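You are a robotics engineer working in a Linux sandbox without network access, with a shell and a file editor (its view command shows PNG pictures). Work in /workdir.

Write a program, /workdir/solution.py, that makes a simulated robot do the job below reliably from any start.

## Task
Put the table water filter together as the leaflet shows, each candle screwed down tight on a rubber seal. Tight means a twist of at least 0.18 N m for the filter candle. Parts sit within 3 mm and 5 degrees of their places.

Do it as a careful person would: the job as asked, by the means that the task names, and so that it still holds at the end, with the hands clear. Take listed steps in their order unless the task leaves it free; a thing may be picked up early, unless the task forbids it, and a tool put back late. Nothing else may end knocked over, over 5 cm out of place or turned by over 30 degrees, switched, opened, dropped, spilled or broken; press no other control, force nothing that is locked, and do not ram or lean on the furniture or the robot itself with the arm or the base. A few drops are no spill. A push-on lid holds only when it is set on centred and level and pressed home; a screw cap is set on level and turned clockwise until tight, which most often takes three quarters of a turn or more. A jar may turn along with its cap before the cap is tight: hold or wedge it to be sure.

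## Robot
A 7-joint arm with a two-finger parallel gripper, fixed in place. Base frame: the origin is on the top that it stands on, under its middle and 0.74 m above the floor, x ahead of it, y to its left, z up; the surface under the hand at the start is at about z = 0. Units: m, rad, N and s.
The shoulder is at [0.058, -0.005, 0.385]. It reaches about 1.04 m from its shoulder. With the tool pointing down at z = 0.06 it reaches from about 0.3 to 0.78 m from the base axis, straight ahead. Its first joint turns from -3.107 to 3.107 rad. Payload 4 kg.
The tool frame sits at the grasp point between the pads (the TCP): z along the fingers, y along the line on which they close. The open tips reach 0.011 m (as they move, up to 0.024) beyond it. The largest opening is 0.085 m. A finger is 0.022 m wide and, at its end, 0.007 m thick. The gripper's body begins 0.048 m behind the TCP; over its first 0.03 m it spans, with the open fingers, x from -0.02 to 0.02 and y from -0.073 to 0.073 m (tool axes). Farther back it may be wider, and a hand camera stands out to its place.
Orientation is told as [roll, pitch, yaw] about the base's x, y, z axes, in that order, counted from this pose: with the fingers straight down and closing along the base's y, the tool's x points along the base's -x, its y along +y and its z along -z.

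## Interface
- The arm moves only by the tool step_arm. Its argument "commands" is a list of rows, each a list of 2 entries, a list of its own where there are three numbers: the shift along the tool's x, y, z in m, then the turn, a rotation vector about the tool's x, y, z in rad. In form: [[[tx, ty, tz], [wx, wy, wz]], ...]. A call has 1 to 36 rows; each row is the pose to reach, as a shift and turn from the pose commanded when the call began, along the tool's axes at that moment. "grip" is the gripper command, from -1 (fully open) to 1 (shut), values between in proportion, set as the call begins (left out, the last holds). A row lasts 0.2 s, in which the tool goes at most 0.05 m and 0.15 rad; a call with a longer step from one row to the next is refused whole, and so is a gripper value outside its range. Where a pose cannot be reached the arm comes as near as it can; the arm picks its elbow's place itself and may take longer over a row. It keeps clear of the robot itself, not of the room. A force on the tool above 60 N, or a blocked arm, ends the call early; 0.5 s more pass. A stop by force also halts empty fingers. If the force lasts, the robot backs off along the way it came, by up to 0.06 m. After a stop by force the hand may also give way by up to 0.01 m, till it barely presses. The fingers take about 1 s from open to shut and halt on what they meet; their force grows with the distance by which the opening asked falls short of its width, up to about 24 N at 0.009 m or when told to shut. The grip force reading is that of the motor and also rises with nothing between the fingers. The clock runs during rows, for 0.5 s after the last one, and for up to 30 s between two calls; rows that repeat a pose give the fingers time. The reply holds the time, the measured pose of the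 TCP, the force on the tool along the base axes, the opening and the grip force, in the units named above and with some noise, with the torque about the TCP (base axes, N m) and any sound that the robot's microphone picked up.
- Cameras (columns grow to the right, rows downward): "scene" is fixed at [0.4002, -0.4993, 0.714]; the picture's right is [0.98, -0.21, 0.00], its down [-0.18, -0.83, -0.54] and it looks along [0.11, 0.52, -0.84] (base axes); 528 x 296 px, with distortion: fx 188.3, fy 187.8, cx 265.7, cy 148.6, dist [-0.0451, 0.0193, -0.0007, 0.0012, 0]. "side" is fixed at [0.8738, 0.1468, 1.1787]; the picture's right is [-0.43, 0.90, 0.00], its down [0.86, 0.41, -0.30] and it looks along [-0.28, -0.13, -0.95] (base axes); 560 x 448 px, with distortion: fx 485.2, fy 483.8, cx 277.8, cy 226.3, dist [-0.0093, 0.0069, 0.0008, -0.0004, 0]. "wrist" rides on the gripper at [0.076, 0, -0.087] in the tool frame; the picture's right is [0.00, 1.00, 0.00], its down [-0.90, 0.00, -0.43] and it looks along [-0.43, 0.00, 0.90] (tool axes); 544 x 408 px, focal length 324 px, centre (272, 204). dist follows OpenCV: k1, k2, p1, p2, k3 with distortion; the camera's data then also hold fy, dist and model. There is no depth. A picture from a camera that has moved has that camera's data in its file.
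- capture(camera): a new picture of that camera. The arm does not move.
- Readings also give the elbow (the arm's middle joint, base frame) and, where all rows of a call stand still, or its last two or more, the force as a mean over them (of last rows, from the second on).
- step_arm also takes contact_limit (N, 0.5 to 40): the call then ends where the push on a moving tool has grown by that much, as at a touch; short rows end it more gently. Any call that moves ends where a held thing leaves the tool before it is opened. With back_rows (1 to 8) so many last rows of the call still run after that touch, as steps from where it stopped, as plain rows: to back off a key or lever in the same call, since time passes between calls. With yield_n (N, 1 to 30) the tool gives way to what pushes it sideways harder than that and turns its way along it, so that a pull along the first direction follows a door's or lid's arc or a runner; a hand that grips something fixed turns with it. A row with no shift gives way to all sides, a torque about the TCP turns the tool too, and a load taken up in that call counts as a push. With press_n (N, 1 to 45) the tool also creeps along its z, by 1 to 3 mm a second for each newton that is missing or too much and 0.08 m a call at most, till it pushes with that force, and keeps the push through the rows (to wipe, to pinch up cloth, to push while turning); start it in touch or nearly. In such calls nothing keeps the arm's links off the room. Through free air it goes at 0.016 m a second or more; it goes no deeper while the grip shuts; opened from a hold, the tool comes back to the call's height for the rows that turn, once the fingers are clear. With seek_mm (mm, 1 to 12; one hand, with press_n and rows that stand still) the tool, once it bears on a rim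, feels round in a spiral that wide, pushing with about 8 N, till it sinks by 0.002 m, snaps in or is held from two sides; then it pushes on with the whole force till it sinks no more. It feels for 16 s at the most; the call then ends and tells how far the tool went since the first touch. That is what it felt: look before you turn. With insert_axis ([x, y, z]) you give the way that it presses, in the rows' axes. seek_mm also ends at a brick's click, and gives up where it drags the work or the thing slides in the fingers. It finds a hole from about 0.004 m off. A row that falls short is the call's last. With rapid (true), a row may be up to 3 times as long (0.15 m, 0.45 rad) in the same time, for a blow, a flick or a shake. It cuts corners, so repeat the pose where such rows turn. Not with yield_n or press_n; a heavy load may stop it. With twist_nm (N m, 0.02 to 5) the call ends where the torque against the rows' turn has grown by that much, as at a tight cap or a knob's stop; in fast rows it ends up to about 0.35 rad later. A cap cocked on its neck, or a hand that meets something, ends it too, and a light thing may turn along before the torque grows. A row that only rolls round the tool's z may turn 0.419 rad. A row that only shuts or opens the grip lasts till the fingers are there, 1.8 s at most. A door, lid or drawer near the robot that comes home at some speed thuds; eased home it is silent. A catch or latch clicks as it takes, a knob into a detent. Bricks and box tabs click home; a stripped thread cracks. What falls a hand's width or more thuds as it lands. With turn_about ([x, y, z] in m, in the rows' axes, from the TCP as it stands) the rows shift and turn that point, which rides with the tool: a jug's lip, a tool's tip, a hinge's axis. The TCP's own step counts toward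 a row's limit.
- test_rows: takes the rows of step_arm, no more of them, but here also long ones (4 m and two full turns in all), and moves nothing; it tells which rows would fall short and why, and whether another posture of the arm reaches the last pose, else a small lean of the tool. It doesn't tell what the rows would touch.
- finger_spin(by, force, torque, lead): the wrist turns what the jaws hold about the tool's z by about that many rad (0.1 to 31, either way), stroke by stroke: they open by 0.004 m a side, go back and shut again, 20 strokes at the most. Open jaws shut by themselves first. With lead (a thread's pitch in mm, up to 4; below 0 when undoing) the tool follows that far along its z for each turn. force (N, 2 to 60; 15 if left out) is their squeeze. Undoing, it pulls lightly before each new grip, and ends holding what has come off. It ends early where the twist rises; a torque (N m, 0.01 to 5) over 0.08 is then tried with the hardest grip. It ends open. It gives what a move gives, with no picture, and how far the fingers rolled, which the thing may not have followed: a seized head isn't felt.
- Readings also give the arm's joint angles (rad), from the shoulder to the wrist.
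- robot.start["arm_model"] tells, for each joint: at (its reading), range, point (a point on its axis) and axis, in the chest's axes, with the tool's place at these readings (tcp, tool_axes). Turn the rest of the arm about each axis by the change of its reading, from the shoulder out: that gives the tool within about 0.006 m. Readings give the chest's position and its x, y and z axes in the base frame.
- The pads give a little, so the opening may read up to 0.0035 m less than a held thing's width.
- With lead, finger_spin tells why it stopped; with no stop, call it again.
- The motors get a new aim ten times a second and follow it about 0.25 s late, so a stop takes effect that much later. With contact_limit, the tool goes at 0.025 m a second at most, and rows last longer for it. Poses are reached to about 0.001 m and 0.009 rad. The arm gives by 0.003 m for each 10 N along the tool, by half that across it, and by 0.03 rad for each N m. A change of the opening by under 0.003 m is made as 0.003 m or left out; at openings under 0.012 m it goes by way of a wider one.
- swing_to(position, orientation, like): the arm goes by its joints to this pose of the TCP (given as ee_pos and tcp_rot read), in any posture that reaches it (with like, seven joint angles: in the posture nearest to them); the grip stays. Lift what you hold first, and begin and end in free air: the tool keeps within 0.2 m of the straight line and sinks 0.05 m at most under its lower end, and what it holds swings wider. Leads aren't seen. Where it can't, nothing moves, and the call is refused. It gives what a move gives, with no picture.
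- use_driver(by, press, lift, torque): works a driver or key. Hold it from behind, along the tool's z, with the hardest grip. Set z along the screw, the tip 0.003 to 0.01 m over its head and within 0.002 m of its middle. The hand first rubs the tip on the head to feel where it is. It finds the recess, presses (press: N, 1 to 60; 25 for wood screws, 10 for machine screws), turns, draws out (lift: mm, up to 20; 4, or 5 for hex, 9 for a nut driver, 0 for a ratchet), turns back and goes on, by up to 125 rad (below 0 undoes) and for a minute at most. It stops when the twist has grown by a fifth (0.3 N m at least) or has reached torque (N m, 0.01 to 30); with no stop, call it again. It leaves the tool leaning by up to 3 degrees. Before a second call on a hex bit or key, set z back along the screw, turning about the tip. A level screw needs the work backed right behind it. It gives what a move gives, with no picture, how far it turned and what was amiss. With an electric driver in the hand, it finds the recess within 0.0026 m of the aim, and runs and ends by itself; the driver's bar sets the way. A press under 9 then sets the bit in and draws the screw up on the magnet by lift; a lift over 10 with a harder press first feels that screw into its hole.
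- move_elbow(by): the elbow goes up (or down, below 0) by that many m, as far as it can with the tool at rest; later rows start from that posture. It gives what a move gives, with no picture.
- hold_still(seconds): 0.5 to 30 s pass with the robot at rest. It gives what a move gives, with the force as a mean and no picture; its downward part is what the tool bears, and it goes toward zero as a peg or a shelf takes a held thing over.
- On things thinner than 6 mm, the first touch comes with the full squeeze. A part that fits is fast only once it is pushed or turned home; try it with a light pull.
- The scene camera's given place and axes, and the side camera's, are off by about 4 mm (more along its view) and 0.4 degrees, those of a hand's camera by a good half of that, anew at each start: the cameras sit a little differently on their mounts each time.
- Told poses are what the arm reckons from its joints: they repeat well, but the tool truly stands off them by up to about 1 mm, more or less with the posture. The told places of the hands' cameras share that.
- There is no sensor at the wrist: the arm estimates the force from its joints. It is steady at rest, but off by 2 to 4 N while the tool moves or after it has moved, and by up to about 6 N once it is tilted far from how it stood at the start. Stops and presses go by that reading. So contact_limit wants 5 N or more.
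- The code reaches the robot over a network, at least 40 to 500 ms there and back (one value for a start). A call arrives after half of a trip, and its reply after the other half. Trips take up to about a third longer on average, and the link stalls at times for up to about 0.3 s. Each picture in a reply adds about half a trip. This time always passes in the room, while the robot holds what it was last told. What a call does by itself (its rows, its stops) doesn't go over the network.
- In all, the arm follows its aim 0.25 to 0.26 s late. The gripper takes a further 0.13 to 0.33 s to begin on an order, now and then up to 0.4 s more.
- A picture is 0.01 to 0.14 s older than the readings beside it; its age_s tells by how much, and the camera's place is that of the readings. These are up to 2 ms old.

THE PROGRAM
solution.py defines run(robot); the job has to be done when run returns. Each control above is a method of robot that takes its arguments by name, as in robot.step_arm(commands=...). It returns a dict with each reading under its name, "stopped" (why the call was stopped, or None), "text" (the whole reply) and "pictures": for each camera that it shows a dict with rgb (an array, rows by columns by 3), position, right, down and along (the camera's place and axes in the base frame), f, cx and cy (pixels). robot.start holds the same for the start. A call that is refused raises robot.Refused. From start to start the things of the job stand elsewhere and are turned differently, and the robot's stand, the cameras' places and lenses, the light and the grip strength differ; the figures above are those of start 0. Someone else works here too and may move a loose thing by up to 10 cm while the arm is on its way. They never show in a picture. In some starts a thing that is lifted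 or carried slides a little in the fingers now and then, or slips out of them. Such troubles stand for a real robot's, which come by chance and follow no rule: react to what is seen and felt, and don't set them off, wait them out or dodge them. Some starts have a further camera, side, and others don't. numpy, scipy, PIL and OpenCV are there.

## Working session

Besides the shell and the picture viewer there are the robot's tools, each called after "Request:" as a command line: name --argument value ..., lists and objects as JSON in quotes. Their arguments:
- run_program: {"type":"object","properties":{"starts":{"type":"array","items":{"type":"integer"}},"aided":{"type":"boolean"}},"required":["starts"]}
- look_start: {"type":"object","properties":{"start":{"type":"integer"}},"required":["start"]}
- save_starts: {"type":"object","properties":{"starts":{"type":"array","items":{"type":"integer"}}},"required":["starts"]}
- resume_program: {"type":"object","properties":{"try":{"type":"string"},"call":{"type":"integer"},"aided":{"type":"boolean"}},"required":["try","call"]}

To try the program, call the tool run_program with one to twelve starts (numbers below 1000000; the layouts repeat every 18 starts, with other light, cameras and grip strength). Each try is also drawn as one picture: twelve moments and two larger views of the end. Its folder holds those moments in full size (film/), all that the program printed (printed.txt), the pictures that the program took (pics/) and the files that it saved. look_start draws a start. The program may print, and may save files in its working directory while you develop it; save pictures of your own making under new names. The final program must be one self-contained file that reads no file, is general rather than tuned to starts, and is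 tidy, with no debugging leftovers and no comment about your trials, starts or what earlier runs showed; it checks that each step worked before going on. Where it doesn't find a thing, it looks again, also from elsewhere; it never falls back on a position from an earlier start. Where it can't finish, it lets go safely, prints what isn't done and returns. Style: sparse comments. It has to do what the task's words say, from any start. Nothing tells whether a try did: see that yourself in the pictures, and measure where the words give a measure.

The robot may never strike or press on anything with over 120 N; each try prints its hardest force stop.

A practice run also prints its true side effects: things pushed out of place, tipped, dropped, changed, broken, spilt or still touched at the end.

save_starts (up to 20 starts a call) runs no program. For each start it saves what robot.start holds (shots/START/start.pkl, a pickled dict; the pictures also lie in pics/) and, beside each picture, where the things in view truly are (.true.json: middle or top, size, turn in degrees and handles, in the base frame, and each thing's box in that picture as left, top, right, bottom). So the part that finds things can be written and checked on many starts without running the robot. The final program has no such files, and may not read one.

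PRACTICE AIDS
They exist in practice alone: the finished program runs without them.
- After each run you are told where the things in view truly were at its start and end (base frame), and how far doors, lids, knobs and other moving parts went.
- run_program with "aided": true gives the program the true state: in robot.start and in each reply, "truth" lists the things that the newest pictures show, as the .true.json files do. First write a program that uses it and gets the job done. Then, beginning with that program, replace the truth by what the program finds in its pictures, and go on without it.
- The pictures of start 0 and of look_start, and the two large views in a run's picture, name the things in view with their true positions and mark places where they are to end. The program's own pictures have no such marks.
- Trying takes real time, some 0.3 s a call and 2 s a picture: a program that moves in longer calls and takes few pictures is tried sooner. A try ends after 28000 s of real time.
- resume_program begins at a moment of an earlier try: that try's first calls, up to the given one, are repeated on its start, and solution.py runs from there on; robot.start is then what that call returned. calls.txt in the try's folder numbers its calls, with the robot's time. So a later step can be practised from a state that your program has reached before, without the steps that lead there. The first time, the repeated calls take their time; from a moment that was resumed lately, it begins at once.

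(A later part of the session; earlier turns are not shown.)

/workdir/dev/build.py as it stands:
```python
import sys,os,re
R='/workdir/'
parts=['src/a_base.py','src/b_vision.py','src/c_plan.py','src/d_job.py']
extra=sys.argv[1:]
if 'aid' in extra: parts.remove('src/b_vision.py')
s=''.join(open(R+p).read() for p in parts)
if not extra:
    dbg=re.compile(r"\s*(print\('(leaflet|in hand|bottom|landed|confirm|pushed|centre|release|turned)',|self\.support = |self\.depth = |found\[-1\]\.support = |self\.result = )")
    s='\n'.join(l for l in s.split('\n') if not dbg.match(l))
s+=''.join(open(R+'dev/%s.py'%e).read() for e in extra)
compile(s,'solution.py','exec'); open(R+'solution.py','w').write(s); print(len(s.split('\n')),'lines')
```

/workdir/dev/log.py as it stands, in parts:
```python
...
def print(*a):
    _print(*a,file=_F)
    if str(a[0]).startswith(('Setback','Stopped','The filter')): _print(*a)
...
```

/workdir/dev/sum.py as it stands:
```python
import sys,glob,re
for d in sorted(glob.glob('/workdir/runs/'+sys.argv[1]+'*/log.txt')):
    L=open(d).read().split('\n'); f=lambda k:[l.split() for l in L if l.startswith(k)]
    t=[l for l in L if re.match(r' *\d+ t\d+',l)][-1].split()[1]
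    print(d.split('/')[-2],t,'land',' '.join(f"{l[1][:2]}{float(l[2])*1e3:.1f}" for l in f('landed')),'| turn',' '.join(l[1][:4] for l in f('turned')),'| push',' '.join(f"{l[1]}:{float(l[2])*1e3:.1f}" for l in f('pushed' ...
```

Request:
run_program --starts '[42,44,45,46,39,43,47,48,49,53,54,55]'

```text
start 42: the program ran to its end; ended at 891 s after 419 calls; force stops 0; side effects: none; picture: runs/021_start42/film.png
truly, at the start (base frame, m): rubber seal middle [0.416, 0.281, 0.004], turned -77.0 degrees; rubber seal middle [0.586, 0.161, 0.004], turned 132.0 degrees; rubber seal middle [0.385, -0.135, 0.004], turned 61.0 degrees; filter drum middle [0.277, 0.022, 0.061], turned 120.0 degrees; silt strainer middle [0.708, -0.279, 0.011], turned -179.0 degrees; filter lid middle [0.303, 0.41, 0.017], turned 169.0 degrees; filter candle middle [0.769, 0.109, 0.023], turned 106.0 degrees; filter candle middle [0.432, -0.209, 0.023], turned -52.0 degrees; filter candle middle [0.911, -0.161, 0.023], turned -137.0 degrees; filter crock middle [0.553, -0.041, 0.06], turned 135.0 degrees
truly, at the end (base frame, m): rubber seal middle [0.503, -0.089, 0.104], turned -103.0 degrees; rubber seal middle [0.53, -0.014, 0.104], turned 111.0 degrees; rubber seal middle [0.582, -0.074, 0.104], turned 125.0 degrees; filter drum middle [0.537, -0.058, 0.161], turned 160.0 degrees; silt strainer middle [0.537, -0.058, 0.215], turned 130.0 degrees; filter lid middle [0.537, -0.059, 0.235], turned 119.0 degrees; filter candle middle [0.529, -0.014, 0.152], turned 152.0 degrees; filter candle middle [0.581, -0.074, 0.152], turned -36.0 degrees; filter candle middle [0.503, -0.089, 0.152], turned 151.0 degrees; filter crock middle [0.554, -0.045, 0.06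], turned 131.0 degrees
Setback: the strainer is not in the hand
The filter is put together.

start 44: the program ran to its end; ended at 904 s after 447 calls; force stops 0; side effects: none; picture: runs/021_start44/film.png
truly, at the start (base frame, m): rubber seal middle [0.475, 0.324, 0.004], turned 0.0 degrees; rubber seal middle [0.335, -0.11, 0.004], turned 153.0 degrees; rubber seal middle [0.345, 0.246, 0.004], turned -31.0 degrees; filter drum middle [0.274, 0.093, 0.061], turned -140.0 degrees; silt strainer middle [0.594, -0.303, 0.011], turned -140.0 degrees; filter lid middle [0.227, 0.377, 0.017], turned 6.0 degrees; filter candle middle [0.767, -0.05, 0.023], turned 41.0 degrees; filter candle middle [0.669, -0.159, 0.023], turned -98.0 degrees; filter candle middle [0.808, -0.239, 0.023], turned 114.0 degrees; filter crock middle [0.482, -0.041, 0.06], turned 135.0 degrees
truly, at the end (base frame, m): rubber seal middle [0.434, -0.089, 0.104], turned -26.0 degrees; rubber seal middle [0.511, -0.071, 0.104], turned -126.0 degrees; rubber seal middle [0.457, -0.012, 0.104], turned -59.0 degrees; filter drum middle [0.467, -0.057, 0.161], turned -112.0 degrees; silt strainer middle [0.468, -0.057, 0.215], turned -47.0 degrees; filter lid middle [0.467, -0.057, 0.235], turned -62.0 degrees; filter candle middle [0.456, -0.012, 0.152], turned 15.0 degrees; filter candle middle [0.433, -0.088, 0.152], turned 131.0 degrees; filter candle middle [0.511, -0.07, 0.152], turned 146.0 degrees; filter crock middle [0.482, -0.042, 0.06], turned 133.0 degrees
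Setback: the seal is not pushed home
The filter is put together.

start 45: the program ran to its end; ended at 919 s after 439 calls; force stops 0; side effects: none; picture: runs/021_start45/film.png
truly, at the start (base frame, m): rubber seal middle [0.348, 0.272, 0.004], turned -113.0 degrees; rubber seal middle [0.104, 0.233, 0.004], turned -119.0 degrees; rubber seal middle [0.181, 0.298, 0.004], turned -138.0 degrees; filter drum middle [0.239, 0.159, 0.061], turned 130.0 degrees; silt strainer middle [0.506, -0.261, 0.011], turned 167.0 degrees; filter lid middle [-0.022, 0.319, 0.017], turned -158.0 degrees; filter candle middle [0.586, -0.106, 0.023], turned -136.0 degrees; filter candle middle [0.647, 0.064, 0.023], turned -148.0 degrees; filter candle middle [0.726, -0.151, 0.023], turned 46.0 degrees; filter leaflet middle [0.237, -0.341, 0.133], turned 133.0 degrees; filter crock middle [0.411, 0.03, 0.06], turned 135.0 degrees
truly, at the end (base frame, m): rubber seal middle [0.361, -0.017, 0.104], turned -129.0 degrees; rubber seal middle [0.439, -0.001, 0.104], turned 170.0 degrees; rubber seal middle [0.386, 0.059, 0.104], turned 163.0 degrees; filter drum middle [0.395, 0.014, 0.161], turned 157.0 degrees; silt strainer middle [0.395, 0.014, 0.215], turned 128.0 degrees; filter lid middle [0.395, 0.014, 0.235], turned 169.0 degrees; filter candle middle [0.386, 0.059, 0.152], turned 179.0 degrees; filter candle middle [0.36, -0.017, 0.152], turned 144.0 degrees; filter candle middle [0.438, -0.001, 0.152], turned 77.0 degrees; filter crock middle [0.411, 0.028, 0.06], turned 131.0 degrees
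Setback: the candle is not in the hand
Setback: the candle is not in the hand
The filter is put together.

start 46: the program ran to its end; ended at 932 s after 394 calls; force stops 0; side effects: none; picture: runs/021_start46/film.png
truly, at the start (base frame, m): rubber seal middle [0.551, -0.035, 0.004], turned 11.0 degrees; rubber seal middle [0.496, 0.114, 0.004], turned -150.0 degrees; rubber seal middle [0.395, 0.02, 0.004], turned 121.0 degrees; filter drum middle [0.245, -0.111, 0.061], turned 155.0 degrees; silt strainer middle [0.543, -0.458, 0.011], turned 30.0 degrees; filter lid middle [0.204, 0.214, 0.017], turned -130.0 degrees; filter candle middle [0.818, -0.329, 0.023], turned -79.0 degrees; filter candle middle [0.694, -0.191, 0.023], turned -44.0 degrees; filter candle middle [0.657, -0.315, 0.023], turned 14.0 degrees; filter crock middle [0.482, -0.183, 0.06], turned 135.0 degrees; filter leaflet middle [0.304, -0.556, 0.133], turned 133.0 degrees
truly, at the end (base frame, m): rubber seal middle [0.46, -0.152, 0.104], turned 10.0 degrees; rubber seal middle [0.433, -0.227, 0.104], turned -169.0 degrees; rubber seal middle [0.512, -0.212, 0.104], turned 97.0 degrees; filter drum middle [0.468, -0.196, 0.161], turned -149.0 degrees; silt strainer middle [0.468, -0.197, 0.215], turned 131.0 degrees; filter lid middle [0.468, -0.197, 0.235], turned -161.0 degrees; filter candle middle [0.433, -0.226, 0.152], turned 38.0 degrees; filter candle middle [0.459, -0.151, 0.152], turned -1.0 degrees; filter candle middle [0.511, -0.212, 0.152], turned -6.0 degrees; filter crock middle [0.484, -0.183, 0.06], turned 131.0 degrees
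The filter is put together.

start 39: the program ran to its end; ended at 762 s after 370 calls; force stops 0; side effects: none; picture: runs/021_start39/film.png
truly, at the start (base frame, m): rubber seal middle [0.408, 0.27, 0.004], turned 31.0 degrees; rubber seal middle [0.317, -0.102, 0.004], turned -10.0 degrees; rubber seal middle [0.535, 0.19, 0.004], turned -75.0 degrees; filter drum middle [0.3, 0.095, 0.061], turned 138.0 degrees; silt strainer middle [0.53, -0.293, 0.011], turned -140.0 degrees; filter lid middle [0.15, 0.246, 0.017], turned -32.0 degrees; filter candle middle [0.631, -0.149, 0.023], turned 147.0 degrees; filter candle middle [0.695, -0.387, 0.023], turned -57.0 degrees; filter candle middle [0.708, -0.237, 0.023], turned -29.0 degrees; filter crock middle [0.482, -0.041, 0.06], turned 135.0 degrees
truly, at the end (base frame, m): rubber seal middle [0.435, -0.088, 0.104], turned 8.0 degrees; rubber seal middle [0.512, -0.068, 0.104], turned 56.0 degrees; rubber seal middle [0.456, -0.012, 0.104], turned -100.0 degrees; filter drum middle [0.467, -0.056, 0.161], turned 152.0 degrees; silt strainer middle [0.467, -0.056, 0.215], turned -46.0 degrees; filter lid middle [0.467, -0.055, 0.235], turned -58.0 degrees; filter candle middle [0.434, -0.088, 0.152], turned 124.0 degrees; filter candle middle [0.511, -0.069, 0.152], turned -45.0 degrees; filter candle middle [0.455, -0.012, 0.152], turned -31.0 degrees; filter crock middle [0.482, -0.041, 0.06], turned 135.0 degrees
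The filter is put together.

start 43: the program ran to its end; ended at 918 s after 415 calls; force stops 0; side effects: none; picture: runs/021_start43/film.png
truly, at the start (base frame, m): rubber seal middle [0.611, 0.14, 0.004], turned -54.0 degrees; rubber seal middle [0.426, 0.254, 0.004], turned -16.0 degrees; rubber seal middle [0.551, 0.101, 0.004], turned -12.0 degrees; filter drum middle [0.303, 0.115, 0.061], turned 131.0 degrees; silt strainer middle [0.589, -0.295, 0.011], turned 124.0 degrees; filter lid middle [0.173, 0.32, 0.017], turned 125.0 degrees; filter candle middle [0.785, -0.077, 0.023], turned 41.0 degrees; filter candle middle [0.663, -0.124, 0.023], turned 20.0 degrees; filter candle middle [0.773, -0.228, 0.023], turned -20.0 degrees; filter crock middle [0.482, -0.041, 0.06], turned 135.0 degrees
truly, at the end (base frame, m): rubber seal middle [0.457, -0.012, 0.104], turned -70.0 degrees; rubber seal middle [0.435, -0.089, 0.104], turned -38.0 degrees; rubber seal middle [0.512, -0.07, 0.104], turned -57.0 degrees; filter drum middle [0.468, -0.057, 0.161], turned 130.0 degrees; silt strainer middle [0.469, -0.057, 0.215], turned 134.0 degrees; filter lid middle [0.469, -0.057, 0.235], turned 68.0 degrees; filter candle middle [0.512, -0.07, 0.152], turned 0.0 degrees; filter candle middle [0.434, -0.089, 0.152], turned -10.0 degrees; filter candle middle [0.456, -0.012, 0.152], turned -5.0 degrees; filter crock middle [0.483, -0.042, 0.06], turned 134.0 degrees
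The filter is put together.

start 47: the program ran to its end; ended at 835 s after 389 calls; force stops 0; side effects: none; picture: runs/021_start47/film.png
truly, at the start (base frame, m): rubber seal middle [0.275, 0.151, 0.004], turned 136.0 degrees; rubber seal middle [0.241, 0.09, 0.004], turned -166.0 degrees; rubber seal middle [0.117, -0.368, 0.004], turned 156.0 degrees; filter drum middle [0.318, -0.268, 0.061], turned -129.0 degrees; silt strainer middle [0.685, 0.111, 0.011], turned -107.0 degrees; filter lid middle [-0.041, -0.277, 0.017], turned 121.0 degrees; filter candle middle [0.34, 0.202, 0.023], turned 86.0 degrees; filter candle middle [0.453, 0.171, 0.023], turned -12.0 degrees; filter candle middle [0.496, 0.304, 0.023], turned -30.0 degrees; filter crock middle [0.395, -0.013, 0.06], turned -135.0 degrees
truly, at the end (base frame, m): rubber seal middle [0.366, -0.039, 0.104], turned 99.0 degrees; rubber seal middle [0.423, 0.016, 0.104], turned 167.0 degrees; rubber seal middle [0.442, -0.061, 0.104], turned -95.0 degrees; filter drum middle [0.409, -0.027, 0.161], turned -70.0 degrees; silt strainer middle [0.409, -0.028, 0.215], turned -136.0 degrees; filter lid middle [0.409, -0.027, 0.235], turned -145.0 degrees; filter candle middle [0.441, -0.061, 0.152], turned -38.0 degrees; filter candle middle [0.422, 0.016, 0.152], turned 12.0 degrees; filter candle middle [0.365, -0.039, 0.152], turned -30.0 degrees; filter crock middle [0.395, -0.012, 0.06], turned -136.0 degrees
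The filter is put together.

start 48: the program ran to its end; ended at 883 s after 428 calls; force stops 0; side effects: none; picture: runs/021_start48/film.png
truly, at the start (base frame, m): rubber seal middle [0.256, 0.176, 0.004], turned -130.0 degrees; rubber seal middle [0.32, -0.098, 0.004], turned -167.0 degrees; rubber seal middle [0.638, 0.111, 0.004], turned -93.0 degrees; filter drum middle [0.377, 0.106, 0.061], turned 125.0 degrees; silt strainer middle [0.618, -0.259, 0.011], turned 136.0 degrees; filter lid middle [0.151, 0.27, 0.017], turned -127.0 degrees; filter candle middle [0.711, -0.137, 0.023], turned -136.0 degrees; filter candle middle [0.793, -0.014, 0.023], turned 84.0 degrees; filter candle middle [0.791, -0.352, 0.023], turned -36.0 degrees; filter crock middle [0.553, -0.041, 0.06], turned 135.0 degrees
truly, at the end (base frame, m): rubber seal middle [0.581, -0.072, 0.104], turned 110.0 degrees; rubber seal middle [0.527, -0.013, 0.104], turned -149.0 degrees; rubber seal middle [0.503, -0.089, 0.104], turned -91.0 degrees; filter drum middle [0.536, -0.058, 0.161], turned 123.0 degrees; silt strainer middle [0.537, -0.058, 0.215], turned 133.0 degrees; filter lid middle [0.536, -0.059, 0.235], turned 159.0 degrees; filter candle middle [0.503, -0.089, 0.152], turned -44.0 degrees; filter candle middle [0.58, -0.071, 0.152], turned 129.0 degrees; filter candle middle [0.526, -0.013, 0.152], turned -29.0 degrees; filter crock middle [0.552, -0.043, 0.06], turned 133.0 degrees
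The filter is put together.

start 49: the program ran to its end; ended at 1113 s after 439 calls; force stops 0; side effects: none; picture: runs/021_start49/film.png
truly, at the start (base frame, m): rubber seal middle [0.46, 0.238, 0.004], turned -138.0 degrees; rubber seal middle [0.281, -0.099, 0.004], turned 124.0 degrees; rubber seal middle [0.47, 0.392, 0.004], turned -39.0 degrees; filter drum middle [0.232, 0.198, 0.061], turned 98.0 degrees; silt strainer middle [0.526, -0.238, 0.011], turned -26.0 degrees; filter lid middle [0.129, 0.446, 0.017], turned 24.0 degrees; filter candle middle [0.561, 0.137, 0.023], turned 109.0 degrees; filter candle middle [0.672, 0.073, 0.023], turned -48.0 degrees; filter candle middle [0.747, -0.1, 0.023], turned -100.0 degrees; filter leaflet middle [0.309, -0.412, 0.133], turned 131.0 degrees; filter crock middle [0.411, 0.029, 0.06], turned 135.0 degrees
truly, at the end (base frame, m): rubber seal middle [0.364, -0.018, 0.104], turned -140.0 degrees; rubber seal middle [0.441, 0.002, 0.104], turned 164.0 degrees; rubber seal middle [0.385, 0.059, 0.104], turned -65.0 degrees; filter drum middle [0.396, 0.015, 0.161], turned 100.0 degrees; silt strainer middle [0.395, 0.015, 0.215], turned -50.0 degrees; filter lid middle [0.396, 0.014, 0.235], turned -58.0 degrees; filter candle middle [0.384, 0.059, 0.152], turned -93.0 degrees; filter candle middle [0.363, -0.018, 0.152], turned 34.0 degrees; filter candle middle [0.44, 0.002, 0.152], turned -31.0 degrees; filter crock middle [0.411, 0.03, 0.06], turned 134.0 degrees
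Setback: the candle lies oddly in the hand
Setback: the candle is not in the hand
Setback: the candle is not in the hand
The filter is put together.

start 53: the program ran to its end; ended at 849 s after 419 calls; force stops 0; side effects: none; picture: runs/021_start53/film.png
truly, at the start (base frame, m): rubber seal middle [0.575, 0.492, 0.004], turned -91.0 degrees; rubber seal middle [0.217, 0.384, 0.004], turned -143.0 degrees; rubber seal middle [0.329, 0.36, 0.004], turned -79.0 degrees; filter drum middle [0.242, 0.232, 0.061], turned 179.0 degrees; silt strainer middle [0.682, 0.134, 0.011], turned -85.0 degrees; filter lid middle [-0.034, 0.337, 0.017], turned -130.0 degrees; filter candle middle [0.34, 0.485, 0.023], turned 73.0 degrees; filter candle middle [0.863, 0.354, 0.023], turned 56.0 degrees; filter candle middle [0.664, 0.325, 0.023], turned 52.0 degrees
truly, at the end (base frame, m): rubber seal middle [0.511, 0.314, 0.104], turned -105.0 degrees; rubber seal middle [0.471, 0.244, 0.104], turned -166.0 degrees; rubber seal middle [0.431, 0.314, 0.104], turned -72.0 degrees; filter drum middle [0.47, 0.291, 0.161], turned -166.0 degrees; silt strainer middle [0.47, 0.291, 0.215], turned -1.0 degrees; filter lid middle [0.469, 0.291, 0.235], turned 154.0 degrees; filter candle middle [0.47, 0.244, 0.152], turned 40.0 degrees; filter candle middle [0.51, 0.313, 0.152], turned 34.0 degrees; filter candle middle [0.43, 0.313, 0.152], turned 142.0 degrees; filter crock middle [0.47, 0.312, 0.06], turned 180.0 degrees
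Setback: the seal is not pushed home
The filter is put together.

start 54: the program ran to its end; ended at 847 s after 385 calls; force stops 0; side effects: none; picture: runs/021_start54/film.png
truly, at the start (base frame, m): rubber seal middle [0.715, -0.12, 0.004], turned -175.0 degrees; rubber seal middle [0.465, 0.146, 0.004], turned -98.0 degrees; rubber seal middle [0.422, 0.269, 0.004], turned -129.0 degrees; filter drum middle [0.259, 0.059, 0.061], turned -47.0 degrees; silt strainer middle [0.539, -0.342, 0.011], turned 48.0 degrees; filter lid middle [0.181, 0.394, 0.017], turned -31.0 degrees; filter candle middle [0.413, -0.22, 0.023], turned -37.0 degrees; filter candle middle [0.6, 0.114, 0.023], turned 17.0 degrees; filter candle middle [0.78, -0.281, 0.023], turned -15.0 degrees; filter crock middle [0.482, -0.041, 0.06], turned 135.0 degrees
truly, at the end (base frame, m): rubber seal middle [0.512, -0.068, 0.104], turned 178.0 degrees; rubber seal middle [0.456, -0.011, 0.104], turned -118.0 degrees; rubber seal middle [0.435, -0.089, 0.104], turned -152.0 degrees; filter drum middle [0.467, -0.056, 0.161], turned -15.0 degrees; silt strainer middle [0.466, -0.057, 0.215], turned 135.0 degrees; filter lid middle [0.467, -0.055, 0.235], turned -119.0 degrees; filter candle middle [0.511, -0.068, 0.152], turned 5.0 degrees; filter candle middle [0.435, -0.088, 0.152], turned 26.0 degrees; filter candle middle [0.455, -0.012, 0.152], turned 9.0 degrees; filter crock middle [0.482, -0.041, 0.06], turned 135.0 degrees
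The filter is put together.

start 55: the program ran to its end; ended at 1022 s after 489 calls; force stops 0; side effects: none; picture: runs/021_start55/film.png
truly, at the start (base frame, m): rubber seal middle [0.898, -0.021, 0.004], turned -24.0 degrees; rubber seal middle [0.58, -0.267, 0.004], turned -107.0 degrees; rubber seal middle [0.655, -0.28, 0.004], turned 120.0 degrees; filter drum middle [0.737, -0.044, 0.061], turned -85.0 degrees; silt strainer middle [0.317, -0.036, 0.011], turned 1.0 degrees; filter lid middle [0.947, -0.265, 0.017], turned 14.0 degrees; filter candle middle [0.308, -0.189, 0.023], turned 170.0 degrees; filter candle middle [0.464, 0.066, 0.023], turned 163.0 degrees; filter candle middle [0.169, -0.22, 0.023], turned -60.0 degrees; filter crock middle [0.53, -0.112, 0.06], turned 0.0 degrees
truly, at the end (base frame, m): rubber seal middle [0.494, -0.115, 0.104], turned -37.0 degrees; rubber seal middle [0.533, -0.045, 0.104], turned -67.0 degrees; rubber seal middle [0.573, -0.114, 0.104], turned 131.0 degrees; filter drum middle [0.533, -0.092, 0.161], turned -71.0 degrees; silt strainer middle [0.533, -0.092, 0.215], turned 1.0 degrees; filter lid middle [0.532, -0.092, 0.235], turned -28.0 degrees; filter candle middle [0.573, -0.114, 0.152], turned 166.0 degrees; filter candle middle [0.493, -0.114, 0.152], turned 23.0 degrees; filter candle middle [0.532, -0.045, 0.152], turned 26.0 degrees; filter crock middle [0.533, -0.113, 0.06], turned 0.0 degrees
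The filter is put together.
```

```bash
cd /workdir; ls runs/021_start44; head -c 1500 runs/021_start44/calls.txt; echo; cat runs/021_start44/printed.txt; grep -n "pushed" -B7 runs/020_start41/log.txt | cut -c1-260 | head -40
```

```text
calls.txt
film
film.png
pics
printed.txt
solution.py
1 1.0 s step_arm
2 10.3 s swing_to
3 10.5 s capture
4 12.9 s swing_to
5 13.1 s capture
6 15.7 s swing_to
7 15.8 s capture
8 18.0 s swing_to
9 18.1 s capture
10 20.8 s swing_to
11 20.9 s capture
12 24.7 s swing_to
13 24.8 s capture
14 36.0 s swing_to
15 36.1 s capture
16 41.4 s swing_to
17 41.5 s capture
18 46.3 s swing_to
19 46.5 s capture
20 51.3 s swing_to
21 51.4 s capture
22 53.6 s step_arm
23 59.1 s swing_to
24 59.2 s capture
25 65.3 s step_arm
26 65.4 s capture
27 68.4 s step_arm
28 68.5 s capture
29 70.0 s step_arm
30 71.9 s step_arm
31 72.0 s capture
32 75.2 s swing_to
33 75.3 s capture
34 78.0 s step_arm
35 78.2 s capture
36 80.0 s step_arm
37 82.0 s step_arm
38 83.4 s step_arm
39 85.2 s step_arm
40 85.3 s capture
41 87.0 s step_arm
42 89.2 s step_arm
43 91.8 s step_arm
44 92.6 s step_arm
45 94.0 s step_arm
46 94.1 s capture
47 95.6 s step_arm
48 98.6 s swing_to
49 98.8 s capture
50 105.1 s step_arm
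51 105.2 s capture
52 108.0 s step_arm
53 108.1 s capture
54 109.4 s step_arm
55 111.2 s step_arm
56 111.3 s capture
57 114.0 s swing_to
58 114.1 s capture
59 116.9 s step_arm
60 117.0 s capture
61 118.9 s step_arm
62 120.5 s step_arm
63 122.2 s step_arm
64 124.0 s step_arm
65 124.1 s capture
66 126.1 s step_arm
67 128.3 s step_arm
68 131.0 s step_arm
69 131.8 s step_arm
70 133.7 s step_arm
71 133.8 s capture
72 135.2 s step_arm
73 137.8 s swing_to
74 137.9 s capture
75 144.4 s step_arm
76 144.5 s capture
77 147.5 s step_arm
78 147.6 s capture
79 149.1 s step_arm
80 150.9
Setback: the seal is not pushed home
The filter is put together.
44- 38 t95/84 step_arm<grip<let_go n1 p[0.5064 -0.1593 0.1402] q[-0.34 0.73 0.01 1.75 -0.0 0.65 0.08] F[0.2 -0.3 2.0] Tz0.11 w0.0459 g0.0 
45- 39 t97/86 step_arm<rise<let_go n6 p[0.5064 -0.1592 0.2113] q[-0.34 0.6 0.01 1.7 -0.0 0.84 0.08] F[0.7 0.3 -1.4] Tz-0.07 w0.0459 g0.0 
46- 40 picture 16 look<looks_at_seat<push_seal
47- 41 t100/88 step_arm<push_seal<fit n5 p[0.505 -0.1599 0.182] q[-0.34 0.65 0.01 1.73 -0.0 0.76 0.09] F[-0.7 -1.0 -0.8] Tz0.02 w0.018 g0.0 
48- 42 t102/90 step_arm<push_seal<fit n8 p[0.5045 -0.1596 0.152] q[-0.35 0.71 0.0 1.75 -0.01 0.69 0.1] F[0.5 0.0 0.6] Tz0.16 w0.018 g0.1 
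49- 43 t105/92 step_arm<push_seal<fit n8 p[0.5038 -0.1597 0.1433] q[-0.35 0.72 0.0 1.75 -0.01 0.66 0.1] F[-0.1 -1.4 0.3] Tz-0.1 w0.018 g0.1 stopped in row 7: the force on the tool changed by as much as was asked; the commanded pose now lies on the row's line a
50- 44 t107/96 step_arm<push_seal<fit n8 p[0.5053 -0.1591 0.1319] q[-0.35 0.75 0.0 1.76 -0.01 0.64 0.09] F[-12.3 3.0 35.9] Tz0.06 w0.0189 g3.0 
51:pushed 40 -0.0006918722079416739
--
78- 65 t146/137 step_arm<grip<let_go n1 p[0.5273 -0.083 0.14] q[-0.17 0.73 0.01 1.76 -0.01 0.65 -0.08] F[-0.5 -0.5 0.8] Tz0.09 w0.0459 g0.2 
79- 66 t148/138 step_arm<rise<let_go n6 p[0.5262 -0.0828 0.2062] q[-0.17 0.61 0.01 1.71 -0.01 0.81 -0.08] F[-1.0 -1.4 -1.3] Tz-0.11 w0.0459 g0.0 
80- 67 picture 24 look<looks_at_seat<push_seal
81- 68 t151/140 step_arm<push_seal<fit n5 p[0.5252 -0.0823 0.1824] q[-0.17 0.65 0.01 1.73 -0.01 0.76 -0.08] F[-1.6 -1.7 2.1] Tz0.12 w0.018 g0.1 
82- 69 t154/142 step_arm<push_seal<fit n8 p[0.5259 -0.0826 0.1521] q[-0.17 0.71 0.01 1.74 -0.01 0.69 -0.08] F[0.5 -0.7 1.3] Tz0.13 w0.018 g0.0 
83- 70 t156/144 step_arm<push_seal<fit n8 p[0.5256 -0.0823 0.1499] q[-0.17 0.71 0.01 1.74 -0.01 0.69 -0.08] F[-0.7 0.1 4.1] Tz0.04 w0.018 g0.1 stopped in row 5: the force on the tool changed by as much as was asked; the commanded pose now lies on the row's lin
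84- 71 t158/148 step_arm<push_seal<fit n9 p[0.5243 -0.0817 0.1319] q[-0.17 0.74 0.01 1.76 -0.01 0.64 -0.08] F[-14.6 2.2 39.7] Tz0.13 w0.0183 g2.0 
85:pushed 40 -0.0006918722079416739
--
111- 91 t197/187 step_arm<grip<let_go n1 p[0.5843 -0.1396 0.1418] q[-0.26 0.94 0.01 1.26 -0.01 1.11 0.01] F[0.0 -1.8 0.8] Tz0.1 w0.0456 g0.1 
112- 92 t199/188 step_arm<rise<let_go n6 p[0.5833 -0.1392 0.2075] q[-0.26 0.86 0.01 1.2 -0.02 1.26 0.01] F[0.2 -1.4 -1.9] Tz0.01 w0.0456 g0.0 
113- 93 picture 32 look<looks_at_seat<push_seal
114- 94 t202/191 step_arm<push_seal<fit n6 p[0.5828 -0.138 0.1826] q[-0.25 0.77 0.01 1.46 -0.0 0.91 -0.0] F[-0.6 -0.5 0.8] Tz-0.15 w0.0177 g0.0 
115- 95 t204/192 step_arm<push_seal<fit n8 p[0.582 -0.1389 0.1522] q[-0.25 0.82 0.01 1.49 -0.0 0.83 -0.0] F[1.3 -1.4 1.1] Tz0.07 w0.0177 g0.0 
116- 96 t206/195 step_arm<push_seal<fit n8 p[0.5823 -0.1385 0.1499] q[-0.25 0.82 0.01 1.49 -0.01 0.83 -0.0] F[0.2 -1.7 2.1] Tz0.06 w0.0177 g0.0 stopped in row 6: the force on the tool changed by as much as was asked; the commanded pose now lies on the row's li
117- 97 t209/200 step_arm<push_seal<fit n9 p[0.581 -0.1378 0.1321] q[-0.25 0.85 0.01 1.5 -0.01 0.79 -0.0] F[-14.9 1.8 34.7] Tz0.14 w0.0183 g1.9 
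118:pushed 40 -0.0004918722079416682
```

```bash
cd /workdir && python3 dev/build.py log
```

```text
1458 lines
```

Request:
run_program --starts '[44,53,49,45]'

```text
start 44: the program ran to its end; ended at 1063 s after 542 calls; force stops 0; side effects: none; picture: runs/022_start44/film.png
truly, at the start (base frame, m): rubber seal middle [0.475, 0.324, 0.004], turned 0.0 degrees; rubber seal middle [0.335, -0.11, 0.004], turned 153.0 degrees; rubber seal middle [0.345, 0.246, 0.004], turned -31.0 degrees; filter drum middle [0.274, 0.093, 0.061], turned -140.0 degrees; silt strainer middle [0.594, -0.303, 0.011], turned -140.0 degrees; filter lid middle [0.227, 0.377, 0.017], turned 6.0 degrees; filter candle middle [0.767, -0.05, 0.023], turned 41.0 degrees; filter candle middle [0.669, -0.159, 0.023], turned -98.0 degrees; filter candle middle [0.808, -0.239, 0.023], turned 114.0 degrees; filter crock middle [0.482, -0.041, 0.06], turned 135.0 degrees
truly, at the end (base frame, m): rubber seal middle [0.434, -0.089, 0.104], turned -27.0 degrees; rubber seal middle [0.511, -0.07, 0.104], turned -125.0 degrees; rubber seal middle [0.456, -0.012, 0.104], turned -58.0 degrees; filter drum middle [0.467, -0.056, 0.161], turned -110.0 degrees; silt strainer middle [0.467, -0.057, 0.215], turned -46.0 degrees; filter lid middle [0.467, -0.057, 0.235], turned -61.0 degrees; filter candle middle [0.455, -0.012, 0.152], turned 13.0 degrees; filter candle middle [0.433, -0.089, 0.152], turned 135.0 degrees; filter candle middle [0.511, -0.069, 0.152], turned -90.0 degrees; filter crock middle [0.482, -0.042, 0.06], turned 134.0 degrees
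Setback: the seal is not pushed home
The filter is put together.

start 53: the program ran to its end; ended at 902 s after 432 calls; force stops 0; side effects: none; picture: runs/022_start53/film.png
truly, at the start (base frame, m): rubber seal middle [0.575, 0.492, 0.004], turned -91.0 degrees; rubber seal middle [0.217, 0.384, 0.004], turned -143.0 degrees; rubber seal middle [0.329, 0.36, 0.004], turned -79.0 degrees; filter drum middle [0.242, 0.232, 0.061], turned 179.0 degrees; silt strainer middle [0.682, 0.134, 0.011], turned -85.0 degrees; filter lid middle [-0.034, 0.337, 0.017], turned -130.0 degrees; filter candle middle [0.34, 0.485, 0.023], turned 73.0 degrees; filter candle middle [0.863, 0.354, 0.023], turned 56.0 degrees; filter candle middle [0.664, 0.325, 0.023], turned 52.0 degrees
truly, at the end (base frame, m): rubber seal middle [0.511, 0.314, 0.104], turned -103.0 degrees; rubber seal middle [0.472, 0.245, 0.104], turned -165.0 degrees; rubber seal middle [0.431, 0.314, 0.104], turned -71.0 degrees; filter drum middle [0.47, 0.29, 0.161], turned -166.0 degrees; silt strainer middle [0.471, 0.289, 0.215], turned -1.0 degrees; filter lid middle [0.47, 0.29, 0.235], turned 155.0 degrees; filter candle middle [0.471, 0.245, 0.152], turned 38.0 degrees; filter candle middle [0.51, 0.314, 0.152], turned 94.0 degrees; filter candle middle [0.431, 0.313, 0.152], turned 142.0 degrees; filter crock middle [0.471, 0.312, 0.06], turned -180.0 degrees
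Setback: the seal is not pushed home
The filter is put together.

start 49: the program ran to its end; ended at 1094 s after 437 calls; force stops 0; side effects: none; picture: runs/022_start49/film.png
truly, at the start (base frame, m): rubber seal middle [0.46, 0.238, 0.004], turned -138.0 degrees; rubber seal middle [0.281, -0.099, 0.004], turned 124.0 degrees; rubber seal middle [0.47, 0.392, 0.004], turned -39.0 degrees; filter drum middle [0.232, 0.198, 0.061], turned 98.0 degrees; silt strainer middle [0.526, -0.238, 0.011], turned -26.0 degrees; filter lid middle [0.129, 0.446, 0.017], turned 24.0 degrees; filter candle middle [0.561, 0.137, 0.023], turned 109.0 degrees; filter candle middle [0.672, 0.073, 0.023], turned -48.0 degrees; filter candle middle [0.747, -0.1, 0.023], turned -100.0 degrees; filter leaflet middle [0.309, -0.412, 0.133], turned 131.0 degrees; filter crock middle [0.411, 0.029, 0.06], turned 135.0 degrees
truly, at the end (base frame, m): rubber seal middle [0.385, 0.059, 0.104], turned -154.0 degrees; rubber seal middle [0.441, 0.002, 0.104], turned 163.0 degrees; rubber seal middle [0.364, -0.018, 0.104], turned -105.0 degrees; filter drum middle [0.396, 0.014, 0.161], turned 99.0 degrees; silt strainer middle [0.397, 0.014, 0.215], turned -45.0 degrees; filter lid middle [0.396, 0.014, 0.235], turned -58.0 degrees; filter candle middle [0.384, 0.059, 0.152], turned 154.0 degrees; filter candle middle [0.363, -0.018, 0.152], turned 34.0 degrees; filter candle middle [0.44, 0.002, 0.152], turned 1.0 degrees; filter crock middle [0.411, 0.029, 0.06], turned 135.0 degrees
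Setback: the candle lies oddly in the hand
Setback: the candle is not in the hand
The filter is put together.

start 45: the program ran to its end; ended at 913 s after 433 calls; force stops 0; side effects: none; picture: runs/022_start45/film.png
truly, at the start (base frame, m): rubber seal middle [0.348, 0.272, 0.004], turned -113.0 degrees; rubber seal middle [0.104, 0.233, 0.004], turned -119.0 degrees; rubber seal middle [0.181, 0.298, 0.004], turned -138.0 degrees; filter drum middle [0.239, 0.159, 0.061], turned 130.0 degrees; silt strainer middle [0.506, -0.261, 0.011], turned 167.0 degrees; filter lid middle [-0.022, 0.319, 0.017], turned -158.0 degrees; filter candle middle [0.586, -0.106, 0.023], turned -136.0 degrees; filter candle middle [0.647, 0.064, 0.023], turned -148.0 degrees; filter candle middle [0.726, -0.151, 0.023], turned 46.0 degrees; filter leaflet middle [0.237, -0.341, 0.133], turned 133.0 degrees; filter crock middle [0.411, 0.03, 0.06], turned 135.0 degrees
truly, at the end (base frame, m): rubber seal middle [0.361, -0.016, 0.104], turned -129.0 degrees; rubber seal middle [0.439, 0.0, 0.104], turned 170.0 degrees; rubber seal middle [0.386, 0.06, 0.104], turned 166.0 degrees; filter drum middle [0.394, 0.015, 0.161], turned 61.0 degrees; silt strainer middle [0.395, 0.016, 0.215], turned 133.0 degrees; filter lid middle [0.395, 0.016, 0.235], turned 170.0 degrees; filter candle middle [0.385, 0.06, 0.152], turned 163.0 degrees; filter candle middle [0.36, -0.016, 0.152], turned 141.0 degrees; filter candle middle [0.438, 0.0, 0.152], turned 11.0 degrees; filter crock middle [0.411, 0.029, 0.06], turned 132.0 degrees
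Setback: the candle is not in the hand
The filter is put together.
```

```bash
cd /workdir && python3 dev/sum.py 022; for s in 44 53; do echo == $s; grep "push_seal<\|^pushed\|^Setback" runs/022_start$s/log.txt | grep -v picture | sed 's/q\[[^]]*\]//; s/step_arm<push_seal<fit//' | cut -c1-150; done
```

```text
022_start44 t1063/1158 land se113.2 se111.8 se112.7 ca115.1 ca114.8 ca114.6 dr100.8 st204.3 li217.9 | turn 18.9 19.0 18.9 | push 25:-0.3 25:-0.7 40:17.4 40:-0.4 | conf min 0.78 9 | picks 9 searches 1 swingsplit 0
022_start45 t912/1029 land se112.0 se113.2 se112.0 ca114.1 ca114.9 ca114.9 dr100.5 st204.0 li218.3 | turn 19.0 19.0 19.0 | push 25:-0.3 25:-0.6 25:-0.4 | conf min 0.76 9 | picks 10 searches 2 swingsplit 0
022_start49 t1094/1111 land se113.2 se111.4 se111.4 ca115.1 ca114.9 ca115.0 dr101.2 st203.5 li218.4 | turn 18.9 19.0 19.0 | push 25:-0.5 25:-0.6 25:-0.5 | conf min 0.8 9 | picks 9 searches 2 swingsplit 0
022_start53 t902/979 land se113.6 se112.7 se114.0 ca115.0 ca114.7 ca114.9 dr101.0 st204.2 li218.5 | turn 18.9 18.9 18.9 | push 25:-0.6 25:-0.3 40:7.9 40:-0.7 | conf min 0.81 9 | picks 9 searches 1 swingsplit 0
== 44
 41 t86/74  n5 p[0.4338 -0.089 0.1824]  F[-0.8 1.3 0.3] Tz0.2 w0.0176 g0.1 
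 42 t89/76  n8 p[0.4343 -0.0894 0.1528]  F[-1.0 0.6 2.1] Tz0.1 w0.0176 g0.1 
 43 t91/79  n8 p[0.433 -0.0887 0.1323]  F[-1.8 1.6 2.7] Tz0.06 w0.0176 g0.0 stopped in row 8: the force on the tool changed by as much as was asked; t
pushed 25 -0.00029187220794166246
 44 t92/80  n1 p[0.4349 -0.0891 0.1622]  F[-1.3 0.2 -1.9] Tz-0.07 w0.0176 g0.1 
 45 t93/81  n4 p[0.4348 -0.0888 0.2329]  F[-1.6 1.9 -1.7] Tz-0.05 w0.0596 g0.0 
 66 t126/115  n6 p[0.4549 -0.0124 0.1823]  F[-1.2 2.3 0.1] Tz0.14 w0.018 g0.1 
 67 t128/116  n8 p[0.4551 -0.0127 0.1521]  F[-0.7 1.6 0.5] Tz0.23 w0.018 g0.1 
 68 t130/120  n8 p[0.4554 -0.0125 0.1319]  F[-6.7 1.4 23.8] Tz0.18 w0.018 g0.9 
pushed 25 -0.0006918722079416739
 69 t131/121  n1 p[0.4547 -0.0116 0.1526]  F[-0.4 1.0 -2.1] Tz0.04 w0.018 g0.1 
 70 t133/122  n4 p[0.4549 -0.0124 0.2332]  F[-1.9 1.7 -1.4] Tz0.13 w0.0601 g0.0 
 91 t166/155  n7 p[0.5115 -0.0679 0.1827]  F[-1.4 1.3 -0.6] Tz-0.06 w0.018 g0.1 
 92 t168/157  n8 p[0.5111 -0.0681 0.1522]  F[-1.5 1.0 1.2] Tz0.13 w0.018 g0.1 
 93 t170/158  n8 p[0.5107 -0.0684 0.1506]  F[-3.1 1.0 2.5] Tz0.04 w0.018 g0.1 stopped in row 5: the force on the tool changed by as much as was asked;
 94 t172/161  n10 p[0.511 -0.0682 0.15]  F[-3.4 1.7 3.5] Tz-0.02 w0.018 g0.1 stopped in row 7: the force on the tool changed by as much as was asked; 
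pushed 40 0.01740812779205833
 95 t172/162  n1 p[0.5116 -0.0695 0.1614]  F[-0.4 0.9 -1.0] Tz-0.02 w0.018 g0.1 
 96 t174/163  n4 p[0.5108 -0.068 0.2328]  F[-2.3 0.8 -0.8] Tz-0.05 w0.0605 g0.2 
Setback: the seal is not pushed home
 99 t178/166  n7 p[0.512 -0.0682 0.1822]  F[-0.8 0.8 0.6] Tz0.05 w0.0176 g0.1 
100 t180/167  n8 p[0.5114 -0.0687 0.1526]  F[-0.7 0.6 1.8] Tz0.06 w0.0176 g0.1 
101 t182/169  n8 p[0.512 -0.0683 0.1492]  F[-1.9 2.1 0.6] Tz0.17 w0.0176 g0.1 stopped in row 6: the force on the tool changed by as much as was asked;
102 t184/173  n9 p[0.5108 -0.0686 0.1322]  F[-2.7 1.4 2.6] Tz0.11 w0.0176 g0.3 stopped in row 9: the force on the tool changed by as much as was asked
pushed 40 -0.00039187220794165145
103 t185/174  n1 p[0.512 -0.0684 0.163]  F[-1.2 1.5 -1.3] Tz-0.06 w0.0176 g0.1 
104 t186/175  n4 p[0.511 -0.0682 0.2314]  F[-1.6 1.7 -0.2] Tz-0.12 w0.0601 g0.1 
== 53
 41 t82/71  n5 p[0.4698 0.2436 0.1823]  F[-1.8 0.2 -0.4] Tz0.13 w0.018 g0.1 
 42 t84/73  n8 p[0.4696 0.2436 0.152]  F[-1.7 -1.0 1.6] Tz0.07 w0.018 g0.0 
 43 t86/76  n8 p[0.4691 0.2436 0.132]  F[-6.3 -0.8 21.2] Tz0.15 w0.0184 g0.6 
pushed 25 -0.0005918722079416572
 44 t87/77  n1 p[0.4701 0.2436 0.152]  F[-1.8 1.3 -1.0] Tz-0.08 w0.018 g0.0 
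 45 t89/78  n5 p[0.47 0.2441 0.2334]  F[-1.4 0.1 0.0] Tz0.0 w0.0607 g0.0 
 66 t120/111  n5 p[0.4298 0.3124 0.183]  F[-1.8 0.0 -0.5] Tz0.02 w0.018 g0.0 
 67 t122/113  n8 p[0.4301 0.3127 0.1519]  F[-1.3 0.5 0.5] Tz0.09 w0.018 g0.1 
 68 t125/116  n8 p[0.429 0.3126 0.1323]  F[-1.8 0.9 0.5] Tz0.13 w0.018 g0.0 stopped in row 8: the force on the tool changed by as much as was asked; t
pushed 25 -0.00029187220794166246
 69 t126/117  n1 p[0.4305 0.3119 0.1622]  F[-2.0 0.4 0.3] Tz-0.01 w0.018 g0.1 
 70 t128/118  n4 p[0.4302 0.3126 0.2326]  F[-1.4 -0.8 0.0] Tz0.06 w0.0604 g0.0 
 91 t162/154  n5 p[0.5091 0.3126 0.1826]  F[-3.4 1.4 -0.4] Tz0.04 w0.0184 g0.0 
 92 t164/155  n8 p[0.5094 0.3132 0.1521]  F[-1.6 0.0 1.4] Tz0.04 w0.0184 g0.0 
 93 t166/157  n8 p[0.5089 0.3134 0.1494]  F[-4.8 -2.0 3.9] Tz0.09 w0.0184 g3.3 stopped in row 6: the force on the tool changed by as much as was asked
 94 t168/161  n9 p[0.509 0.3118 0.1405]  F[-3.9 -2.9 5.6] Tz-0.05 w0.0184 g0.1 stopped in row 9: the force on the tool changed by as much as was asked
pushed 40 0.00790812779205835
 95 t169/162  n1 p[0.5098 0.3139 0.1616]  F[-1.1 -0.1 -0.4] Tz-0.05 w0.0175 g0.1 
 96 t171/163  n4 p[0.5096 0.3139 0.2329]  F[-3.6 -1.1 0.0] Tz-0.04 w0.0604 g0.0 
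Setback: the seal is not pushed home
 99 t174/166  n7 p[0.5101 0.3129 0.1824]  F[-2.3 -0.7 0.2] Tz-0.03 w0.0175 g0.1 
100 t176/167  n8 p[0.5094 0.3128 0.1526]  F[-0.8 2.2 0.7] Tz0.15 w0.0175 g0.1 
101 t179/169  n8 p[0.5095 0.3132 0.1391]  F[-2.2 -1.0 0.0] Tz0.09 w0.0175 g0.1 stopped in row 8: the force on the tool changed by as much as was asked
102 t181/172  n7 p[0.5098 0.3126 0.1319]  F[-11.8 -6.4 31.4] Tz0.22 w0.0184 g0.7 
pushed 40 -0.0006918722079416739
103 t182/174  n1 p[0.5104 0.3127 0.1453]  F[-1.1 0.4 -2.1] Tz0.11 w0.0175 g0.0 
104 t183/175  n5 p[0.5091 0.312 0.2331]  F[-2.0 0.5 -1.1] Tz0.01 w0.0604 g0.1 
```

```bash
cd /workdir && for s in 44 53 49 45; do echo == $s; grep "^release\|^turned\|^centre" runs/022_start$s/log.txt | cut -c1-60 | paste -sd'|' | cut -c1-1500; done
```

```text
== 44
release 2.97 0.0 |centre 2.97 0.99 [0.2 0.  0. ]|release 6.2 0.165 False|centre 6.2 0.98 [-0.9 -0.1  0. ]|release 8.97 0.0 |centre 8.97 0.98 [0.7 0.2 0. ]|release 14.97 0.0 |centre 14.97 0.98 [ 0.  -0.4  0. ]|release 18.44 0.135 False|centre 18.44 0.98 [-0.6  0.2  0. ]|release 18.96 0.41000000000000003 True|centre 18.96 0.93 [-0.7  0.1  0. ]|turned 18.963487323387625|release 3.0 0.0 |centre 3.0 1.0 [0.4 0.4 0. ]|release 5.23 0.18 False|centre 5.23 0.96 [-0.6 -0.7  0. ]|release 9.0 0.0 |centre 9.0 1.0 [0.8 0.6 0. ]|release 15.0 0.0 |centre 15.0 1.0 [-0.2  0.2  0. ]|release 18.11 0.034999999999999996 False|centre 18.11 0.98 [-0.4 -0.3  0. ]|release 18.94 0.465 False|centre 18.94 0.99 [0.  0.1 0. ]|release 19.04 0.73 True|centre 19.04 0.97 [-0.1  0.1  0. ]|turned 19.038511954396732|release 2.88 0.0 |centre 2.88 0.97 [0.5 0.  0. ]|release 8.88 0.0 |centre 8.88 0.97 [0.1 0.1 0. ]|release 14.88 0.0 |centre 14.88 0.93 [0.2 0.1 0. ]|release 18.93 0.41500000000000004 True|centre 18.93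 0.83 [-0.6 -0.1  0. ]|turned 18.93350995392523
== 53
release 2.98 0.0 |centre 2.98 0.94 [0.5 0.3 0. ]|release 8.98 0.0 |centre 8.98 0.92 [-0.1  0.2  0. ]|release 14.97 0.0 |centre 14.97 0.9 [ 0.1 -0.1  0. ]|release 18.96 0.55 True|centre 18.96 0.98 [-0.3 -0.1  0. ]|turned 18.960689718878605|release 3.0 0.0 |centre 3.0 0.99 [0.1 0.8 0. ]|release 9.0 0.0 |centre 9.0 1.0 [-0.1  0.2  0. ]|release 14.99 0.0 |centre 14.99 0.98 [-0.2 -0.1  0. ]|release 18.99 0.41000000000000003 True|centre 18.99 0.97 [-0.1 -0.6  0. ]|turned 18.99274943343164|release 3.0 0.0 |centre 3.0 0.87 [0.4 1.  0. ]|release 9.0 0.0 |centre 9.0 0.93 [ 0.2 -0.3  0. ]|release 15.0 0.0 |centre 15.0 0.93 [-0.   0.1  0. ]|release 18.97 0.5 True|centre 18.97 0.83 [-0.7 -0.4  0. ]|turned 18.972704579633792
== 49
release 2.99 0.0 |centre 2.99 0.98 [0.6 0.8 0. ]|release 9.0 0.0 |centre 9.0 0.93 [ 0.1 -0.   0. ]|release 14.99 0.0 |centre 14.99 0.95 [-0.6 -0.2  0. ]|release 18.97 0.49 True|centre 18.97 0.95 [-1.1 -0.1  0. ]|turned 18.97146630435228|release 3.01 0.0 |centre 3.01 0.99 [0.9 1.  0. ]|release 9.01 0.0 |centre 9.01 1.0 [-0.4 -0.1  0. ]|release 15.01 0.0 |centre 15.01 0.97 [ 0.1 -0.1  0. ]|release 19.01 0.595 True|centre 19.01 0.94 [-1.  -0.2  0. ]|turned 19.005642454978894|release 2.97 0.0 |centre 2.97 0.97 [0.7 0.9 0. ]|release 8.98 0.0 |centre 8.98 0.98 [-0.   0.1  0. ]|release 14.98 0.0 |centre 14.98 0.97 [0.3 0.  0. ]|release 19.01 0.535 True|centre 19.01 0.81 [-1.4 -0.7  0. ]|turned 19.013527400506852
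== 45
release 3.0 0.0 |centre 3.0 0.98 [0.5 0.3 0. ]|release 8.99 0.0 |centre 8.99 0.97 [-0.4 -0.2  0. ]|release 14.99 0.0 |centre 14.99 0.97 [-0.2  0.3  0. ]|release 18.91 0.195 False|centre 18.91 1.0 [-0.1 -0.2  0. ]|release 19.01 0.42000000000000004 True|centre 19.01 0.99 [-2.2  0.9  0. ]|turned 19.01049401535237|release 3.01 0.0 |centre 3.01 0.99 [0.5 0.3 0. ]|release 9.01 0.0 |centre 9.01 0.97 [-0.2 -0.1  0. ]|release 15.01 0.0 |centre 15.01 0.97 [0.  0.3 0. ]|release 19.01 0.4 True|centre 19.01 0.95 [-0.3  0.   0. ]|turned 19.008667205810447|release 2.94 0.0 |centre 2.94 0.96 [0.3 0.2 0. ]|release 8.94 0.0 |centre 8.94 1.0 [-0.1 -0.1  0. ]|release 14.94 0.0 |centre 14.94 1.0 [-0.1 -0.   0. ]|release 19.0 0.44 True|centre 19.0 0.81 [-0.5 -0.5  0. ]|turned 19.00251391461622
```

```bash
cd /workdir && python3 - <<'E'
import re,itertools
for s in (44,):
    rows=[]
    for l in open(f'runs/022_start{s}/log.txt'):
        m=re.match(r'\s*(\d+) (?:t(\d+)/\d+|picture \d+) (\S+)',l)
        if m: rows.append((int(m[1]),m[3]))
    import collections
    print(collections.Counter(w for n,w in rows).most_common(14))
E
grep -n "twist_on" runs/022_start44/log.txt | sed 's/q\[[^]]*\]//' | awk '{print $2, $(NF-2)}' | paste -sd' ' | cut -c1-1500
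```

```text
[('swing_to<swing<travel', 62), ('step_arm<twist_after<twist_on', 46), ('look<approach<pick', 45), ('step_arm<roll<screw_down', 45), ('step_arm<approach<pick', 35), ('step_arm<grip<screw_down', 31), ('step_arm<land<fit', 27), ('step_arm<twist_after<screw_down', 24), ('step_arm<push_seal<fit', 22), ('look<check_hold<land', 18), ('step_arm<grip<pick', 17), ('step_arm<rise<pick', 17), ('look<check_hold<pick', 17), ('step_arm<grip<let_go', 17)]
t317/293 Tz-0.03 t318/294 Tz0.01 t319/295 Tz-0.05 t320/297 Tz0.02 t321/298 Tz-0.08 t322/299 Tz-0.01 t328/306 Tz0.15 t329/308 Tz0.12 t330/309 Tz0.0 t331/311 Tz0.1 t332/312 Tz0.17 t333/314 Tz0.16 t393/387 Tz0.25 t394/388 Tz0.12 t395/390 Tz0.05 t396/392 Tz0.07 t397/394 Tz0.15 t398/396 Tz0.12 t409/411 Tz0.32 t410/414 Tz0.5 t549/536 Tz0.26 t550/538 Tz0.33 t551/540 Tz0.15 t552/541 Tz0.19 t553/543 Tz0.24 t554/545 Tz0.12 t616/634 Tz0.03 t617/636 Tz0.12 t618/638 Tz-0.06 t619/640 Tz0.13 t620/642 Tz0.01 t622/645 Tz0.06 t634/664 Tz0.08 t635/666 Tz0.56 t636/669 Tz0.37 t646/682 Tz0.29 t646/685 Tz0.5 t648/688 Tz0.96 t907/946 Tz0.17 t908/948 Tz0.07 t909/950 Tz0.14 t910/951 Tz0.18 t912/954 Tz0.15 t912/956 Tz0.13 t950/1029 Tz0.4 t951/1032 Tz0.43
```

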